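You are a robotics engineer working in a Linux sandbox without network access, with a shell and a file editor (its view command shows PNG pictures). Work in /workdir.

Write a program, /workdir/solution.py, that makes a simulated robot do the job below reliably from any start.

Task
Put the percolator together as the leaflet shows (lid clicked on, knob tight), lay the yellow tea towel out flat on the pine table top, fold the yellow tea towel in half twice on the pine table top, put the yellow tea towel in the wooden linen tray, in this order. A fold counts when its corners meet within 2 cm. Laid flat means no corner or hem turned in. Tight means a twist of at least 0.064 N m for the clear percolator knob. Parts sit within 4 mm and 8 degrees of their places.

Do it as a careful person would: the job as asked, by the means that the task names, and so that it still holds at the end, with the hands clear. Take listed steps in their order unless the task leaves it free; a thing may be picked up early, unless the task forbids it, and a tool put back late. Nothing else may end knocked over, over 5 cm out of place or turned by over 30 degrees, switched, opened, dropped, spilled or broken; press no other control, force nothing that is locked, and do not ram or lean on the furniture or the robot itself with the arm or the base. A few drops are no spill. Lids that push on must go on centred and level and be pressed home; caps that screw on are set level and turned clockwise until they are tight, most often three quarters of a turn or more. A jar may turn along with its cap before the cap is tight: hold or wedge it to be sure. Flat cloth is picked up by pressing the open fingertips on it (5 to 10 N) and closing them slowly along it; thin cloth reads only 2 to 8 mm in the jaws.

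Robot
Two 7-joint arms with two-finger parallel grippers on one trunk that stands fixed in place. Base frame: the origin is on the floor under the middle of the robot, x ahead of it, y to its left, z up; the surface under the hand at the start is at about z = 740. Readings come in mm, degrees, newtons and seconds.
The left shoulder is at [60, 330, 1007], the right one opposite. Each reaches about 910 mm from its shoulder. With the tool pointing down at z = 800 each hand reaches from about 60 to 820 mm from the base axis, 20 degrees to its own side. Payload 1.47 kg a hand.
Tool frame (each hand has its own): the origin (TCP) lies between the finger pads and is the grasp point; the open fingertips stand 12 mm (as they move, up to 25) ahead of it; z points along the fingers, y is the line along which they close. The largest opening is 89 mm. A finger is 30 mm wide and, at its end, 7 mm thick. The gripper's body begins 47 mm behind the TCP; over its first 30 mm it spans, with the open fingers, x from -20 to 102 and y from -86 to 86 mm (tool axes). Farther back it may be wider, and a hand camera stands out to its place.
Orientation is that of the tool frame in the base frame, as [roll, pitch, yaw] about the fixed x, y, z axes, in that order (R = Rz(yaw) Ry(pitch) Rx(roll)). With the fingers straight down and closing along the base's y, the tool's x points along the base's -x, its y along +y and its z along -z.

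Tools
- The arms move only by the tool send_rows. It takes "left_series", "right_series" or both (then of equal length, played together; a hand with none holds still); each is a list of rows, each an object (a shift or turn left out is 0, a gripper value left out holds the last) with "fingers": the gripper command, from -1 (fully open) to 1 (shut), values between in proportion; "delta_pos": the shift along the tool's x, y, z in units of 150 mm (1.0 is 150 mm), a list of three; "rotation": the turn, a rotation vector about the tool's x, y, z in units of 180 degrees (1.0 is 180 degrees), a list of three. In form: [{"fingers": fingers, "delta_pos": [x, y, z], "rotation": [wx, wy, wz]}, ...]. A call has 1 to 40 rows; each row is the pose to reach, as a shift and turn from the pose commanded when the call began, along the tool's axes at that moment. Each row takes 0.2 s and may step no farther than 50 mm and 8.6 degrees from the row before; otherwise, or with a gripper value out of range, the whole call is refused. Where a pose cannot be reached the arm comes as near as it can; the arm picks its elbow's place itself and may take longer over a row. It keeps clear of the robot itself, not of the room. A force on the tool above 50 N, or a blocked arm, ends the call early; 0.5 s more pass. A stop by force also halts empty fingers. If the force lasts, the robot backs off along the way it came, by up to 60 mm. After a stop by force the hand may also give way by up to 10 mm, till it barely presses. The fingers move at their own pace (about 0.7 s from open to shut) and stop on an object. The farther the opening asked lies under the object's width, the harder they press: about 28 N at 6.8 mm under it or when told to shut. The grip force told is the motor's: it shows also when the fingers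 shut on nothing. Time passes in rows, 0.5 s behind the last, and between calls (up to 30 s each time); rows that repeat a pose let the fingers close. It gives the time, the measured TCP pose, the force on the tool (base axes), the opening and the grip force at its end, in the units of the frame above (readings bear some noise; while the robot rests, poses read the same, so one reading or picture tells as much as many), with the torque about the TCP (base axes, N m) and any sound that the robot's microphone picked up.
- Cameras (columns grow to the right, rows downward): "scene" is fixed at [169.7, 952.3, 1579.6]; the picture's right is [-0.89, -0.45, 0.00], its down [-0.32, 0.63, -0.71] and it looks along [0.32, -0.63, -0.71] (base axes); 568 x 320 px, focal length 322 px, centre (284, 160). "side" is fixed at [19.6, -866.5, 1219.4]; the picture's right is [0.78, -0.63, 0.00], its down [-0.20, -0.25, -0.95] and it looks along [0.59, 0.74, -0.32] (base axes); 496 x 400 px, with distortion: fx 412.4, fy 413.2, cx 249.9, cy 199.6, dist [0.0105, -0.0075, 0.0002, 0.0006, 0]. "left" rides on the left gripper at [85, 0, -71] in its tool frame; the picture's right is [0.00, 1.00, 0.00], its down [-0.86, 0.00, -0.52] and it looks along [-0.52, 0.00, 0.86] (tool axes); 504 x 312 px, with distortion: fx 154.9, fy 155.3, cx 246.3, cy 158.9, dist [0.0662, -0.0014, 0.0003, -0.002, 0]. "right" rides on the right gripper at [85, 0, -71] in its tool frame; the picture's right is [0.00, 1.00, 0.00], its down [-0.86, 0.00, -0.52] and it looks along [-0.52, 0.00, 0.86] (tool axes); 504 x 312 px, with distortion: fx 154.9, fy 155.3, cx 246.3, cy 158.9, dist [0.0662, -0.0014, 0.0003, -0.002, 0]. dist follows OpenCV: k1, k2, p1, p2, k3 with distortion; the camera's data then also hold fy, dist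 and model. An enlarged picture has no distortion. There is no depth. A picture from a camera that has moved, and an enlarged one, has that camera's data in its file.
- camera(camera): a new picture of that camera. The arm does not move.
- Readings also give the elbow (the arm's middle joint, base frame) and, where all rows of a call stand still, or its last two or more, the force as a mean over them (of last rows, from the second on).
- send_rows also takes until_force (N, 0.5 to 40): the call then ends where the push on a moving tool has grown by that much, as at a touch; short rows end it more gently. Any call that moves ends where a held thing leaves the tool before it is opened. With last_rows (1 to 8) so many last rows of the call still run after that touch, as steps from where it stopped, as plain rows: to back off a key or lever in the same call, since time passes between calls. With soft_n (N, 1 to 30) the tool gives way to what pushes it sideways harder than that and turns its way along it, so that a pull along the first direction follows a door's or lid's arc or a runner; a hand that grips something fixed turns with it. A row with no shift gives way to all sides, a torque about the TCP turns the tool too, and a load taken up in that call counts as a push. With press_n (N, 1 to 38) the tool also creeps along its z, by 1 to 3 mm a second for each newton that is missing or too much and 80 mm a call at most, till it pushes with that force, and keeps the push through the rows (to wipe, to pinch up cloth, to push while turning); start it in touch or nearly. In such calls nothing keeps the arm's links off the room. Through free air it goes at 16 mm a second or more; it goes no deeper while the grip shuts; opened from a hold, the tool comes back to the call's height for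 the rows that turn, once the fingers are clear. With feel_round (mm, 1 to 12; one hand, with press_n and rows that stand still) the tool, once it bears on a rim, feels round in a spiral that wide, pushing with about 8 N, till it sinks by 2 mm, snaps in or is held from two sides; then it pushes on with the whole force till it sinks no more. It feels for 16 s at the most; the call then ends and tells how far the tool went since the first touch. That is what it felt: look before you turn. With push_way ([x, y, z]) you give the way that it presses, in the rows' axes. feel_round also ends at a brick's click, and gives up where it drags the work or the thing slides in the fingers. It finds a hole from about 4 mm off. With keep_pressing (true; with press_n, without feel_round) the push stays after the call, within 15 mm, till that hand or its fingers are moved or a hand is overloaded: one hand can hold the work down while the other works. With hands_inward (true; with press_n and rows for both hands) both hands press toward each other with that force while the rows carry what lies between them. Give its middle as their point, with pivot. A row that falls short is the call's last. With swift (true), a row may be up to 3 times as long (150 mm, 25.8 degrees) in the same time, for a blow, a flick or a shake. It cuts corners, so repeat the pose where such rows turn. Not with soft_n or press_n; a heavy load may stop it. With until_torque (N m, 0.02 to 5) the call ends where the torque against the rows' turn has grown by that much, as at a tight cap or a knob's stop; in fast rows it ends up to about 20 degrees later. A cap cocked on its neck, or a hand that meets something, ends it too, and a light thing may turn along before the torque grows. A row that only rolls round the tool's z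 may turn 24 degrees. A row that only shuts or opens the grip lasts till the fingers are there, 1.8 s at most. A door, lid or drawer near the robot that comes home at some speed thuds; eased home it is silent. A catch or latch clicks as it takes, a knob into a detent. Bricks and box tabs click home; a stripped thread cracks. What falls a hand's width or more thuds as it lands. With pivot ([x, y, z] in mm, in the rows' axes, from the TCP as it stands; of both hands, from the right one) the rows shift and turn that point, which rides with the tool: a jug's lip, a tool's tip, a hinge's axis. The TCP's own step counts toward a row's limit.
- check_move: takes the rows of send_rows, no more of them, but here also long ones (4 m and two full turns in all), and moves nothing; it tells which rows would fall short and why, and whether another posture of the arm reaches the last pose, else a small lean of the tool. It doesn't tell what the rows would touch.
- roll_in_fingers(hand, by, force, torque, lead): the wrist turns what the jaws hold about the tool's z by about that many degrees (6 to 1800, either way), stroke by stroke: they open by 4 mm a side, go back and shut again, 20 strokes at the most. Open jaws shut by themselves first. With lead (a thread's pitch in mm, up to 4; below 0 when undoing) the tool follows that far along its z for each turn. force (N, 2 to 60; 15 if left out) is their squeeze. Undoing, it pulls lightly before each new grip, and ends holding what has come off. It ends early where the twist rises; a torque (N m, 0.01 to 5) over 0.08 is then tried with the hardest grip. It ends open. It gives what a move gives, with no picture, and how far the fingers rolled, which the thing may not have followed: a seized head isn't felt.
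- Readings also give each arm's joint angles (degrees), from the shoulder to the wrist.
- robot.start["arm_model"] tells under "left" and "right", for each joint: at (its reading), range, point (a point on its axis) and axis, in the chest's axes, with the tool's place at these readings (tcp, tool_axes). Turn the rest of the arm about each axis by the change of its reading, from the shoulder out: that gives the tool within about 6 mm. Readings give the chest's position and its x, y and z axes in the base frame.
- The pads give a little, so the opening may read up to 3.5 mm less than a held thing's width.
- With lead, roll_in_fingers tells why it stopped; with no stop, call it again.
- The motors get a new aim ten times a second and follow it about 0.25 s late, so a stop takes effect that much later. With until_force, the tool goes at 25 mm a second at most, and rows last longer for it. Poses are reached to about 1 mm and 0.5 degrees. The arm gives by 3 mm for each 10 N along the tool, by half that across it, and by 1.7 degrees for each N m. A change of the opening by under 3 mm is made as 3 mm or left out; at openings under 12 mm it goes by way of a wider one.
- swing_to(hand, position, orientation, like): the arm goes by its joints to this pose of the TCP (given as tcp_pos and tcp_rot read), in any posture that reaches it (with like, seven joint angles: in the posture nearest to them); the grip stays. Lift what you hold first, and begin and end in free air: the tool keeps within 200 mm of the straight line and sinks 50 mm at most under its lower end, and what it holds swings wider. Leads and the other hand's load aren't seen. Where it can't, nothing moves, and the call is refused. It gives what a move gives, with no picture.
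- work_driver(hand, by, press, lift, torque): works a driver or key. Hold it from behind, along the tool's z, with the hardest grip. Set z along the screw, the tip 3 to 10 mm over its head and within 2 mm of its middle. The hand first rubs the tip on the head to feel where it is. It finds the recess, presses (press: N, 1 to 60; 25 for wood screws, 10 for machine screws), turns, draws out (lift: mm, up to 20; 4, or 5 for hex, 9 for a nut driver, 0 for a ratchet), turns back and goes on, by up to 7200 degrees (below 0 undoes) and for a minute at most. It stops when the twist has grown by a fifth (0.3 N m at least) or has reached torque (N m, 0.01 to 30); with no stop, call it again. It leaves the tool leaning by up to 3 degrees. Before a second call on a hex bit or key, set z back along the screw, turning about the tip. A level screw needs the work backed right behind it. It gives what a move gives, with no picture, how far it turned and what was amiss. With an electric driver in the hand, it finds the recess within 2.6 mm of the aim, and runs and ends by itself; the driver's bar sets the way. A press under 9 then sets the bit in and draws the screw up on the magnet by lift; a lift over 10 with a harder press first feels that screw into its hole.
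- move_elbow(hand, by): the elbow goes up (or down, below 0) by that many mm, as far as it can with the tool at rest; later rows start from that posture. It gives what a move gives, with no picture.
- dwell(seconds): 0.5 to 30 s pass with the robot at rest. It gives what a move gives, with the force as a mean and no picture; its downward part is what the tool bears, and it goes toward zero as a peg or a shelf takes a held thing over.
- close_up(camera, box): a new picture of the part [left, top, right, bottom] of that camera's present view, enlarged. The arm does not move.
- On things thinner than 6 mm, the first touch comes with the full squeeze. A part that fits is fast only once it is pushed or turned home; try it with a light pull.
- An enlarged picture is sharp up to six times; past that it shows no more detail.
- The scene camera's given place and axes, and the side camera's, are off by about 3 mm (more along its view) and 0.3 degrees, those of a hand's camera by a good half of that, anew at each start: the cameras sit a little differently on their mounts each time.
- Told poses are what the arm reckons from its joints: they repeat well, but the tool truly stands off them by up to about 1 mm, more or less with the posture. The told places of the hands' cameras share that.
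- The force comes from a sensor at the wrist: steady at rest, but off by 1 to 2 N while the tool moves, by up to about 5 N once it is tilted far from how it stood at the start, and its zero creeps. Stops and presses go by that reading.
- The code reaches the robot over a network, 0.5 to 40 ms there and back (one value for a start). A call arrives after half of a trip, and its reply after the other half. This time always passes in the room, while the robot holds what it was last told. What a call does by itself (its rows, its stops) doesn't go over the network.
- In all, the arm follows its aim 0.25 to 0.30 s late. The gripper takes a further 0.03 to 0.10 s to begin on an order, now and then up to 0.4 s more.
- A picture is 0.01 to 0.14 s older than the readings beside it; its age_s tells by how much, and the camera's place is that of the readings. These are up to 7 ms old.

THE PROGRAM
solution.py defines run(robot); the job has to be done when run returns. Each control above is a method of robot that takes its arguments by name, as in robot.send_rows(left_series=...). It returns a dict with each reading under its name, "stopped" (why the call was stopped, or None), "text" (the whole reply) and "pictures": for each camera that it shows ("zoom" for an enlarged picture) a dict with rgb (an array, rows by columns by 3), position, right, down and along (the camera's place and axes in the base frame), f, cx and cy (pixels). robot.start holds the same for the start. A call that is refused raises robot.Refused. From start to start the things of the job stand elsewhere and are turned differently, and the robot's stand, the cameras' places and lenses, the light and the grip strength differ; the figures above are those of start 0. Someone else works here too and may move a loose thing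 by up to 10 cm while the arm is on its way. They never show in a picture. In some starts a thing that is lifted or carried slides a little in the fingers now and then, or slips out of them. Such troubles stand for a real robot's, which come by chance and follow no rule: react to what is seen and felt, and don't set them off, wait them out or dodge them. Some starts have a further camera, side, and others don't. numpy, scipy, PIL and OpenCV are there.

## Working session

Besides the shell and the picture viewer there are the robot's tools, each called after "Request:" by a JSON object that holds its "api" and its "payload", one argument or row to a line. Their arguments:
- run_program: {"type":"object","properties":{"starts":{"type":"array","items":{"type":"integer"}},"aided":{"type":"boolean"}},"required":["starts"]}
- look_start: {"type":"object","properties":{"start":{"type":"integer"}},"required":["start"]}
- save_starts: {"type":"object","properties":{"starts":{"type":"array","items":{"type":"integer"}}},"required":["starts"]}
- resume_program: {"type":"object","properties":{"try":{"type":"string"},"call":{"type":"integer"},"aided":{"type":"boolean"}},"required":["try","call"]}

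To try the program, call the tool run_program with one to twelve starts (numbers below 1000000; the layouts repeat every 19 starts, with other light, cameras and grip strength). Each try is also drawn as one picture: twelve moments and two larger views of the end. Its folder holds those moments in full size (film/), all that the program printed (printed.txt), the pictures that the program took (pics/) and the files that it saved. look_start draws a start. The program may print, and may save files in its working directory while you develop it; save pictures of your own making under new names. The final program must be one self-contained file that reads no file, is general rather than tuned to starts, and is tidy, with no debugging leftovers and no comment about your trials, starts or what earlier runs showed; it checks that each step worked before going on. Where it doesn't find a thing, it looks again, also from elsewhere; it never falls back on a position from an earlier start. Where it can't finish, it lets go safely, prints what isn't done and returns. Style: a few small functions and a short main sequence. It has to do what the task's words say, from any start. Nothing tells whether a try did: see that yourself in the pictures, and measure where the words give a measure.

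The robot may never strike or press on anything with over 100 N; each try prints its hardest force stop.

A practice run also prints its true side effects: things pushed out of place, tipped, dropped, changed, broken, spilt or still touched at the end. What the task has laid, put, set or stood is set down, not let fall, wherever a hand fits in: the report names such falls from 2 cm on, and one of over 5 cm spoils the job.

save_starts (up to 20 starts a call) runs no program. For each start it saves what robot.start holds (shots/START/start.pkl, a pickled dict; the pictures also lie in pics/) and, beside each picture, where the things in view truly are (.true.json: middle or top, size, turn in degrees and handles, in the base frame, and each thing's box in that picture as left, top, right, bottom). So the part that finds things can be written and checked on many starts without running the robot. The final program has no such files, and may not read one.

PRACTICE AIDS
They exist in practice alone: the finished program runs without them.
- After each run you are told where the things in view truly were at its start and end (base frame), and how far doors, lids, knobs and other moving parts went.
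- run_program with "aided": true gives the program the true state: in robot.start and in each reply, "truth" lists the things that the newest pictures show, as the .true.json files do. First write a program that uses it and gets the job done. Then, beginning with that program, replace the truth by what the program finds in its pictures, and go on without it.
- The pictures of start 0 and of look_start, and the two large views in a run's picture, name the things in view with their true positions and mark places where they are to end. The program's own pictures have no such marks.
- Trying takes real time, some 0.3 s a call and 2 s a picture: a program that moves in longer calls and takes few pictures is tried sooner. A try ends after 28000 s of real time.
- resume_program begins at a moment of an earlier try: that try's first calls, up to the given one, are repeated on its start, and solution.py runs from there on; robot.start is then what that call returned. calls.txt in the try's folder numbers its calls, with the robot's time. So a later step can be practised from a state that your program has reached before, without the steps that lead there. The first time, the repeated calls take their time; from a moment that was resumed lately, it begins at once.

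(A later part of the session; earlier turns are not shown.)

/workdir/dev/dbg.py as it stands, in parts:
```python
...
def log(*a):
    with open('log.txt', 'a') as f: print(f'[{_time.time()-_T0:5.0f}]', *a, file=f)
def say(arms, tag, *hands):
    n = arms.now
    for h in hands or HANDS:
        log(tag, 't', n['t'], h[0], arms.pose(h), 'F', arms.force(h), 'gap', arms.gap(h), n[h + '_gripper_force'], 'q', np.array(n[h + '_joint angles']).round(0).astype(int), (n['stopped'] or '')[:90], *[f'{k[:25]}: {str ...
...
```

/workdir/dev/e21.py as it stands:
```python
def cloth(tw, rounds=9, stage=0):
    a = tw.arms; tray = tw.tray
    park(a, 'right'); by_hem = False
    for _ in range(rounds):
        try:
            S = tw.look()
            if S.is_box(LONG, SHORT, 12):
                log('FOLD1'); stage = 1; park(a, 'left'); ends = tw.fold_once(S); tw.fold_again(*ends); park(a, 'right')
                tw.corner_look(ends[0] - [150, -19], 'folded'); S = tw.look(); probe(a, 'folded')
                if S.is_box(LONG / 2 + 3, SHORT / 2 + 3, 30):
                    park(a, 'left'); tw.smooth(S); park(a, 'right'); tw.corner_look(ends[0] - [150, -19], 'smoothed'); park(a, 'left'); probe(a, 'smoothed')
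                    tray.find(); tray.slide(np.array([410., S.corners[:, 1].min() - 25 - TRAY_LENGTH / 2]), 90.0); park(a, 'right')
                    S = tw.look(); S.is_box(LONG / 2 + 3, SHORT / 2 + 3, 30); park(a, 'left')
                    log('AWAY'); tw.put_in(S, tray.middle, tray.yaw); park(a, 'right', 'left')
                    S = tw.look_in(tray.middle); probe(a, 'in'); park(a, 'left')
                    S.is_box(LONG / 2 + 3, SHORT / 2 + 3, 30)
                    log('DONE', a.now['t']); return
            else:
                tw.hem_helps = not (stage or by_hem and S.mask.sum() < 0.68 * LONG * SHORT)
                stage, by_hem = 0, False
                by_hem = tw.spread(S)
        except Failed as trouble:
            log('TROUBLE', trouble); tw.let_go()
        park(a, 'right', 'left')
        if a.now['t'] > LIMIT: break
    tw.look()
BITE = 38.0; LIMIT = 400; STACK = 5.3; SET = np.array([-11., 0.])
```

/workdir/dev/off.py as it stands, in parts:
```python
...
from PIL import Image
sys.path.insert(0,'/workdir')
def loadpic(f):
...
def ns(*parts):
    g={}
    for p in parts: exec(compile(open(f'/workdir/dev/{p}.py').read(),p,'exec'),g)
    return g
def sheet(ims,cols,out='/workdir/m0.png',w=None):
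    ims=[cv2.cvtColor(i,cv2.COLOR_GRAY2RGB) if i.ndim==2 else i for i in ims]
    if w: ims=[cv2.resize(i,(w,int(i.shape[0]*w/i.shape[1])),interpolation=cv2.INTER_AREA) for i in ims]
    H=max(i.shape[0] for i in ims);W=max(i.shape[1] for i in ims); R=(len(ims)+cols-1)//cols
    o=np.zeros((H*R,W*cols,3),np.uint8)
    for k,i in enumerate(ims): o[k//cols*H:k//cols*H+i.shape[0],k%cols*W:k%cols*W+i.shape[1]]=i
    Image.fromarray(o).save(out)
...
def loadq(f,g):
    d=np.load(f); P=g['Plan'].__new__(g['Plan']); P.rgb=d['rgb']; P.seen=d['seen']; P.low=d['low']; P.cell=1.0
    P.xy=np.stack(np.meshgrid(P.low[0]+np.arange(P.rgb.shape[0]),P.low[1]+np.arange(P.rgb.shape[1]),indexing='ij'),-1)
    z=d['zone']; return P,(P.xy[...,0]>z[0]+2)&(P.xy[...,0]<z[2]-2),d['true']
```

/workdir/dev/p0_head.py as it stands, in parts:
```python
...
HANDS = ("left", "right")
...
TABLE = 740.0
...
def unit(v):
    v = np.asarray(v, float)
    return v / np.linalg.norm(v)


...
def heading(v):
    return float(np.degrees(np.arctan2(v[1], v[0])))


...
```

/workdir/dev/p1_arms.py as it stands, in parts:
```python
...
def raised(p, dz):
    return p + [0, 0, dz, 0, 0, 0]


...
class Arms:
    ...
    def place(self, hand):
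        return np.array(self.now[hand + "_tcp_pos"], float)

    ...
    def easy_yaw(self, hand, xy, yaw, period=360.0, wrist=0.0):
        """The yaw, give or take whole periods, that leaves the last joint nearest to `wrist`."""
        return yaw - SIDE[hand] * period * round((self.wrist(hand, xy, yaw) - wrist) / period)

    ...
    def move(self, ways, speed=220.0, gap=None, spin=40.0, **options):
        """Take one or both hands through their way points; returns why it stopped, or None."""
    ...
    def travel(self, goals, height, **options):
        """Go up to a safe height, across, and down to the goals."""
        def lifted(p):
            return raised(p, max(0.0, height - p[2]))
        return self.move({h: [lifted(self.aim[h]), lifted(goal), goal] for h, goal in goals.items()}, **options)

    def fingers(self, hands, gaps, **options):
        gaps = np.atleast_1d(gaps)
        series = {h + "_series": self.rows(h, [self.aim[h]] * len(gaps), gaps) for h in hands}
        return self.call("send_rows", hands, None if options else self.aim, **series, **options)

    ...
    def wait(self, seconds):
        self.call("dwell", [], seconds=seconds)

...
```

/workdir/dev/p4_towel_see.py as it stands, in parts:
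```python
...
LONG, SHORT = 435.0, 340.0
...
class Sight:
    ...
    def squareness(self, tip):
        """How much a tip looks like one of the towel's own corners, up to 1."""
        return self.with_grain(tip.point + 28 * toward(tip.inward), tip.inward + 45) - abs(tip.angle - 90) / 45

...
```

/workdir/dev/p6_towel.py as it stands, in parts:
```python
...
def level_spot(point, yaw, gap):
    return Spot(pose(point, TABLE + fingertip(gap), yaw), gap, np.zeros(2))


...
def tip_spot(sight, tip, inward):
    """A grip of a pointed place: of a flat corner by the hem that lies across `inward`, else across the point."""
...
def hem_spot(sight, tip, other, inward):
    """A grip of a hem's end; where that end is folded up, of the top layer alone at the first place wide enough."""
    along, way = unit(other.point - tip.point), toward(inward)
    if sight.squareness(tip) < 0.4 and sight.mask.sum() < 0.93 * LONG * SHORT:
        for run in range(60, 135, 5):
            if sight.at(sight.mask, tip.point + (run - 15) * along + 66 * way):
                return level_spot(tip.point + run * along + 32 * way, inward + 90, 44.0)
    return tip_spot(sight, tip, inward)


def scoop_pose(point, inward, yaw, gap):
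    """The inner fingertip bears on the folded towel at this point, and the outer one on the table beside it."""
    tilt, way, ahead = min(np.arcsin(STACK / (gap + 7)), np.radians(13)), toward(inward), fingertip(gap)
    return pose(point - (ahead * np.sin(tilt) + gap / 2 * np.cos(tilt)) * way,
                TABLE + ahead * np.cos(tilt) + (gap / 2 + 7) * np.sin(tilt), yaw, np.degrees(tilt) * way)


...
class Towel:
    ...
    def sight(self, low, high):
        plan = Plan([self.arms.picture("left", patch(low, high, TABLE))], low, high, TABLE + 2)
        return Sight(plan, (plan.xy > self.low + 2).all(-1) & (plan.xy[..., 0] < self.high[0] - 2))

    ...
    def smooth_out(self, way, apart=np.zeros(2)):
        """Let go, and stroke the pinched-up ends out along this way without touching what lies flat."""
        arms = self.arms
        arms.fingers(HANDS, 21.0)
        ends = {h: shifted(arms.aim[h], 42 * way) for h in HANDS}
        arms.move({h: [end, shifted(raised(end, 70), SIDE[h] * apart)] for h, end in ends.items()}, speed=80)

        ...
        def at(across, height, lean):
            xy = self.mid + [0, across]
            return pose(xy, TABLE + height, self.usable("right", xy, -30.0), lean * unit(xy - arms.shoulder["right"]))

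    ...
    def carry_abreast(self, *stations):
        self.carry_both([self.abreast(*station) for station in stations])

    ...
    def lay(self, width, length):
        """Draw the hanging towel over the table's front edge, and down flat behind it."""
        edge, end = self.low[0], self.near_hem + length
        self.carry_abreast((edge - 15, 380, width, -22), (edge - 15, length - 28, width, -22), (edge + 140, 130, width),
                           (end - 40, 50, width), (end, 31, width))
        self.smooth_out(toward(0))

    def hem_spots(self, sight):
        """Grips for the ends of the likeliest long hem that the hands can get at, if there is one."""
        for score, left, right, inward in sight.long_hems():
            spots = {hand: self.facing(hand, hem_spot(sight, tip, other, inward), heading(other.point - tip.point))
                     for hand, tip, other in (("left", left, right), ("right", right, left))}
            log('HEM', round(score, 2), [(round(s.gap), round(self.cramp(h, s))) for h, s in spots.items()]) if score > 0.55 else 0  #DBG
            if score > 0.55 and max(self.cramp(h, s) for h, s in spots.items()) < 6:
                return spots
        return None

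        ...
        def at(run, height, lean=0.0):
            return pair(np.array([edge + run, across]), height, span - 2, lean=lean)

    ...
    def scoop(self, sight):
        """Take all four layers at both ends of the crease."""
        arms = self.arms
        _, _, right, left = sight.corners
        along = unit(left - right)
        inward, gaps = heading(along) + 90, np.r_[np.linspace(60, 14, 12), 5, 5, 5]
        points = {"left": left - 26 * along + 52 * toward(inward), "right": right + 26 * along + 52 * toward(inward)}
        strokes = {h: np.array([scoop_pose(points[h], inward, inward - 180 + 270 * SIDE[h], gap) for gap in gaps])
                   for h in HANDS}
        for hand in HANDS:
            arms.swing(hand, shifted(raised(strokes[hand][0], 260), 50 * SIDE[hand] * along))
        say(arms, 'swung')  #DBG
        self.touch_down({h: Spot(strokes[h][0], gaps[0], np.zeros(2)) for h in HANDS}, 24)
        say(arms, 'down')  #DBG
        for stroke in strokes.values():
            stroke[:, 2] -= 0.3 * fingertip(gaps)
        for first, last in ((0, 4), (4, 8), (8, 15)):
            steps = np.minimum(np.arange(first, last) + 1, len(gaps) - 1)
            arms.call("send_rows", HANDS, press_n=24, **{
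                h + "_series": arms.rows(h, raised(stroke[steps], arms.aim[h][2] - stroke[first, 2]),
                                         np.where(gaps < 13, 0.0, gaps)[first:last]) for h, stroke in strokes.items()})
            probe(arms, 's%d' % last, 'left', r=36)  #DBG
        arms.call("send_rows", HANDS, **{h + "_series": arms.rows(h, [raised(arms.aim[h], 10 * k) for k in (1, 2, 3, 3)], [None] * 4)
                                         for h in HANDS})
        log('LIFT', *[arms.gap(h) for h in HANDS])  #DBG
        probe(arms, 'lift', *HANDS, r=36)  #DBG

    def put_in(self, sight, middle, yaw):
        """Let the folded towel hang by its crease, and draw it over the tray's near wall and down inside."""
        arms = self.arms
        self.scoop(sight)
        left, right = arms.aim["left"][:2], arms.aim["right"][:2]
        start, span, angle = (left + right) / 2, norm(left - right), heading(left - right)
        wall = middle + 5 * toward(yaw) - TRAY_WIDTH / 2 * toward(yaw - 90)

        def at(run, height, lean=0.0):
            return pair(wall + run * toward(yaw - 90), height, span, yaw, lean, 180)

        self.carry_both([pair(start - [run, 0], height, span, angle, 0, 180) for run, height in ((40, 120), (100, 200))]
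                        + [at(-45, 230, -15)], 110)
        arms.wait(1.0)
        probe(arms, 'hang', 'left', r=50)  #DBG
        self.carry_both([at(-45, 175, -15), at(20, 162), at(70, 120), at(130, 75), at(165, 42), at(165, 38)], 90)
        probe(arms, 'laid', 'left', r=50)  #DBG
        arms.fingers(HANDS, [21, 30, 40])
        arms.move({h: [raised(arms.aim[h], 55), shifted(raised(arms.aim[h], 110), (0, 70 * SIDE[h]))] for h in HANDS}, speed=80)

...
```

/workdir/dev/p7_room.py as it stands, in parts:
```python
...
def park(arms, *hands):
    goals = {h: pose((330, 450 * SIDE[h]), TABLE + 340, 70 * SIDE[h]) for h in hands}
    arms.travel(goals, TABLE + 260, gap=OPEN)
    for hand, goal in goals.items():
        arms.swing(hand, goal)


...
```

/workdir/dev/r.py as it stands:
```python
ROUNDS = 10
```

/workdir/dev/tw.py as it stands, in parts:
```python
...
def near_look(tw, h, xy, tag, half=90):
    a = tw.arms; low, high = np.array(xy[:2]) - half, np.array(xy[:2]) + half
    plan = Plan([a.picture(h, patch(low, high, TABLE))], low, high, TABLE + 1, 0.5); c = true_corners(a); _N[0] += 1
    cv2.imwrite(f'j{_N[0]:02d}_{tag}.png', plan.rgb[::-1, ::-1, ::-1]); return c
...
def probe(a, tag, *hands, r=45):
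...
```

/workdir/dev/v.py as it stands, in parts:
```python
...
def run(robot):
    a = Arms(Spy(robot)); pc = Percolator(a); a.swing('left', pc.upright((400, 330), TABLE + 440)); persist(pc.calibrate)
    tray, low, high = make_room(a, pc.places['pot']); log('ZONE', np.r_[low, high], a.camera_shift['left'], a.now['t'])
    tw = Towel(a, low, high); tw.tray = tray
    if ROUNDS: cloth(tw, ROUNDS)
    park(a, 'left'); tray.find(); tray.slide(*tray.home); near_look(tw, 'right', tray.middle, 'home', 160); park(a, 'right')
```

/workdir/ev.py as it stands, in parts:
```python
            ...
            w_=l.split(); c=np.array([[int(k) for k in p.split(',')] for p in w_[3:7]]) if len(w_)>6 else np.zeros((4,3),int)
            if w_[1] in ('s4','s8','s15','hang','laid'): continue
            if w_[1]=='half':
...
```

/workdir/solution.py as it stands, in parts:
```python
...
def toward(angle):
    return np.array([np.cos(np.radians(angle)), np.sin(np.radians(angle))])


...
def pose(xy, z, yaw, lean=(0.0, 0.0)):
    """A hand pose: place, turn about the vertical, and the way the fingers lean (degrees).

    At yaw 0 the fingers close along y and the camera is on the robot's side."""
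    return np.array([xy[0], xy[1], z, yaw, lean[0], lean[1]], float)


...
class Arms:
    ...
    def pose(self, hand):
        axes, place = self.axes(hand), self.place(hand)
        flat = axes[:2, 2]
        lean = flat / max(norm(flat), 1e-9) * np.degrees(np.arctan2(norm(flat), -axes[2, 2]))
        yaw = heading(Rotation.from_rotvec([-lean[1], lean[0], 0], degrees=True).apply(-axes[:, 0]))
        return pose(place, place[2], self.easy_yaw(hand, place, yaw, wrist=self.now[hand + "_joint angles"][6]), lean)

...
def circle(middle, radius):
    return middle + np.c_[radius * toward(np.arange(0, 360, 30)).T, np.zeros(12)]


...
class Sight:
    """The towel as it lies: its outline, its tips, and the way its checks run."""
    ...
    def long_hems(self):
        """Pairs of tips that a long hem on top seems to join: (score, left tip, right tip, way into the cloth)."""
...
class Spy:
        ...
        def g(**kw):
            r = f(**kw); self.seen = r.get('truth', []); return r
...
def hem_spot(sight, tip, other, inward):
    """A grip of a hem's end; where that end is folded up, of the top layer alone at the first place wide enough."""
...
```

```bash
cd /workdir && cat > dev/t22.py <<'E'
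import sys; sys.path.insert(0,'/workdir'); sys.path.insert(0,'/workdir/dev')
from off import *
import solution as S; g=vars(S); g['log']=lambda *a:None
ims=[]
for f in sorted(glob.glob('runs/081_start*/q0[3-9]_.npz')):
    P,al,c=loadq(f,g)
    try: s=S.Sight(P,al)
    except Exception: continue
    H=s.long_hems()
    if not H or H[0][0]<0.55 or s.mask.sum()>0.8*S.LONG*S.SHORT: continue
    _,l,r,inw=H[0]; im=P.rgb.copy(); px=lambda w: tuple(int(k) for k in (w[:2]-P.low)[::-1])
    for t,o in ((l,r),(r,l)):
        sp=S.hem_spot(s,t,o,inw)
        for k in (-1,1):
            m=sp.pose[:2]+k*(sp.gap/2+3)*S.toward(sp.pose[3]+90); cv2.line(im,px(m-15*S.toward(sp.pose[3])),px(m+15*S.toward(sp.pose[3])),(0,0,0),3)
    for k in c: cv2.circle(im,px(k),4,(255,0,0),-1)
    im=np.ascontiguousarray(im[::-1,::-1]); cv2.putText(im,f[9:-5],(2,14),0,0.5,(0,0,0),1); ims.append(im[:400,:600])
print(len(ims)); sheet([cv2.resize(i,None,fx=.8,fy=.8,interpolation=cv2.INTER_AREA) for i in ims[:20]],4)
E
python3 dev/t22.py
```

```text
25
```

View /workdir/m0.png

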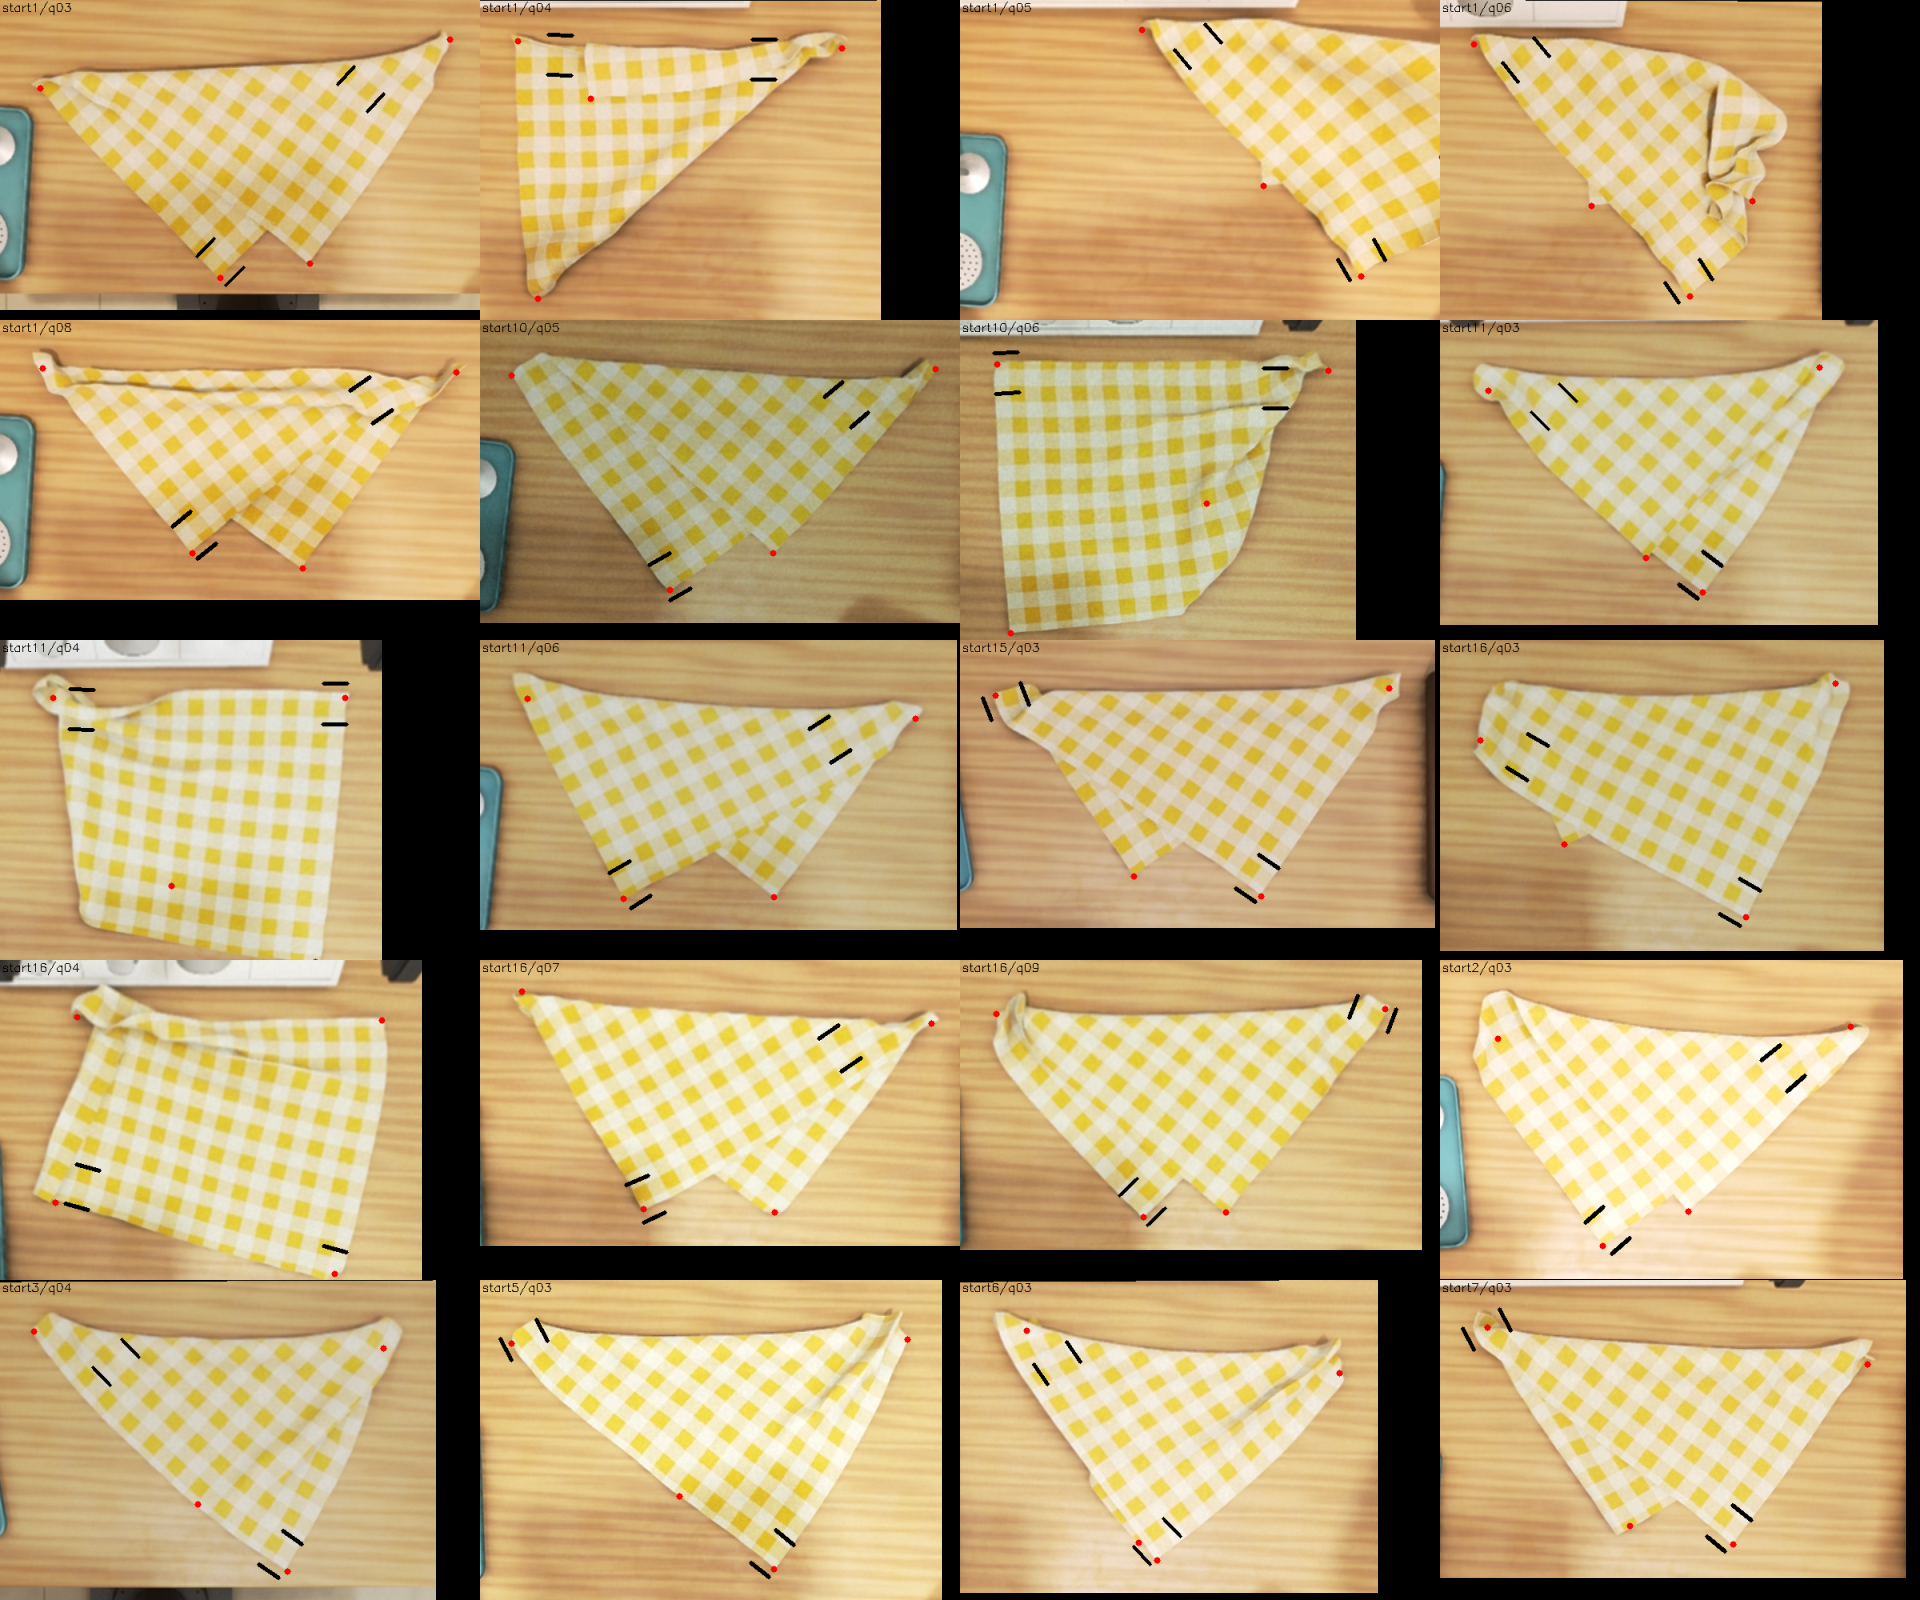

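```bash
cd /workdir/dev && python3 - <<'E'
s=open('p6_towel.py').read()
old=s[s.index("    along, way = unit(other.point - tip.point), toward(inward)"):s.index("def scoop_pose(")]
new='''    along, way = unit(other.point - tip.point), toward(inward)
    runs = np.arange(30.0, 135.0, 5.0)
    runs = runs[sight.at(sight.mask, tip.point + (runs[:, None] - 15) * along + 58 * way)]
    if len(runs) and sight.mask.sum() < 0.85 * LONG * SHORT and (runs[0] > 40 or sight.squareness(tip) < 0.4):
        return level_spot(tip.point + max(runs[0], 70.0) * along + 29 * way, inward + 90, 44.0)
    return tip_spot(sight, tip, inward)


'''
s=s.replace(old,new)
old=s[s.index("        self.carry_abreast((edge - 15, 380"):s.index("    def hem_spots(")]
new='''        self.carry_abreast((edge - 25, 380, width, -22), (edge - 25, length - 35, width, -22), (edge + 140, 130, width),
                           (end - 40, 50, width), (end, 31, width))
        if length > 280: probe(self.arms, 'lay', *HANDS, r=50)  #DBG
        self.smooth_out(toward(0))

'''
s=s.replace(old,new)
s=s.replace("            probe(arms, 's%d' % last, 'left', r=36)  #DBG\n","").replace("        probe(arms, 'lift', *HANDS, r=36)  #DBG\n","").replace("        probe(arms, 'hang', 'left', r=50)  #DBG\n","").replace("        probe(arms, 'laid', 'left', r=50)  #DBG\n","").replace("        say(arms, 'swung')  #DBG\n","").replace("        say(arms, 'down')  #DBG\n","")
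s+='''
    def pat(self, sight, inset, press, rows, tag):
        """Press the loose corners down with shut fingers."""
        arms = self.arms
        loose, fold, _, crease = sight.corners
        along, back = unit(fold - loose), unit(crease - loose)
        xy = loose + inset[0] * along + inset[1] * back
        tip = pose(xy, TABLE + 37, arms.easy_yaw("right", xy, heading(along), 180))
        arms.travel({"right": raised(tip, 45)}, TABLE + 82, gap=0)
        arms.move({"right": raised(tip, -3)}, speed=25, until_force=4)
        arms.fingers(["right"], [None] * rows, press_n=press)
        z = arms.place("right")[2]
        arms.move({"right": raised(tip, 45)}, speed=60)
        arms.wait(1.0); probe(arms, tag); log('   patz', z)  #DBG
'''
open('p6_towel.py','w').write(s)
s=open('e21.py').read()
s=s.replace("""                    log('DONE', a.now['t']); return""","""                    a.move({'right': pose(tray.middle, TABLE + 260, -90)})
                    tw.pat(S, (14, 7), 6, 3, 'a'); tw.pat(S, (14, 7), 25, 12, 'b'); tw.pat(S, (20, 24), 20, 6, 'c'); tw.pat(S, (6, 0), 15, 6, 'd'); park(a, 'right')
                    log('DONE', a.now['t']); return True""").replace("LIMIT = 400","LIMIT = 450")
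open('e21.py','w').write(s)
s=open('v.py').read()
s=s.replace("    if ROUNDS: cloth(tw, ROUNDS)\n","    if not cloth(tw, ROUNDS): return\n").replace("; near_look(tw, 'right', tray.middle, 'home', 160); park(a, 'right')","; park(a, 'right'); probe(a, 'home')")
open('v.py','w').write(s)
E
cd .. && sed -i "s/('s4','s8','s15','hang','laid')/('s4','s8','s15','hang','laid','lay')/" ev.py && ./mk.sh p5_percolator.py p6_towel.py p7_room.py tw.py e21.py v.py r.py
```

```text
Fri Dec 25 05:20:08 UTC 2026
```

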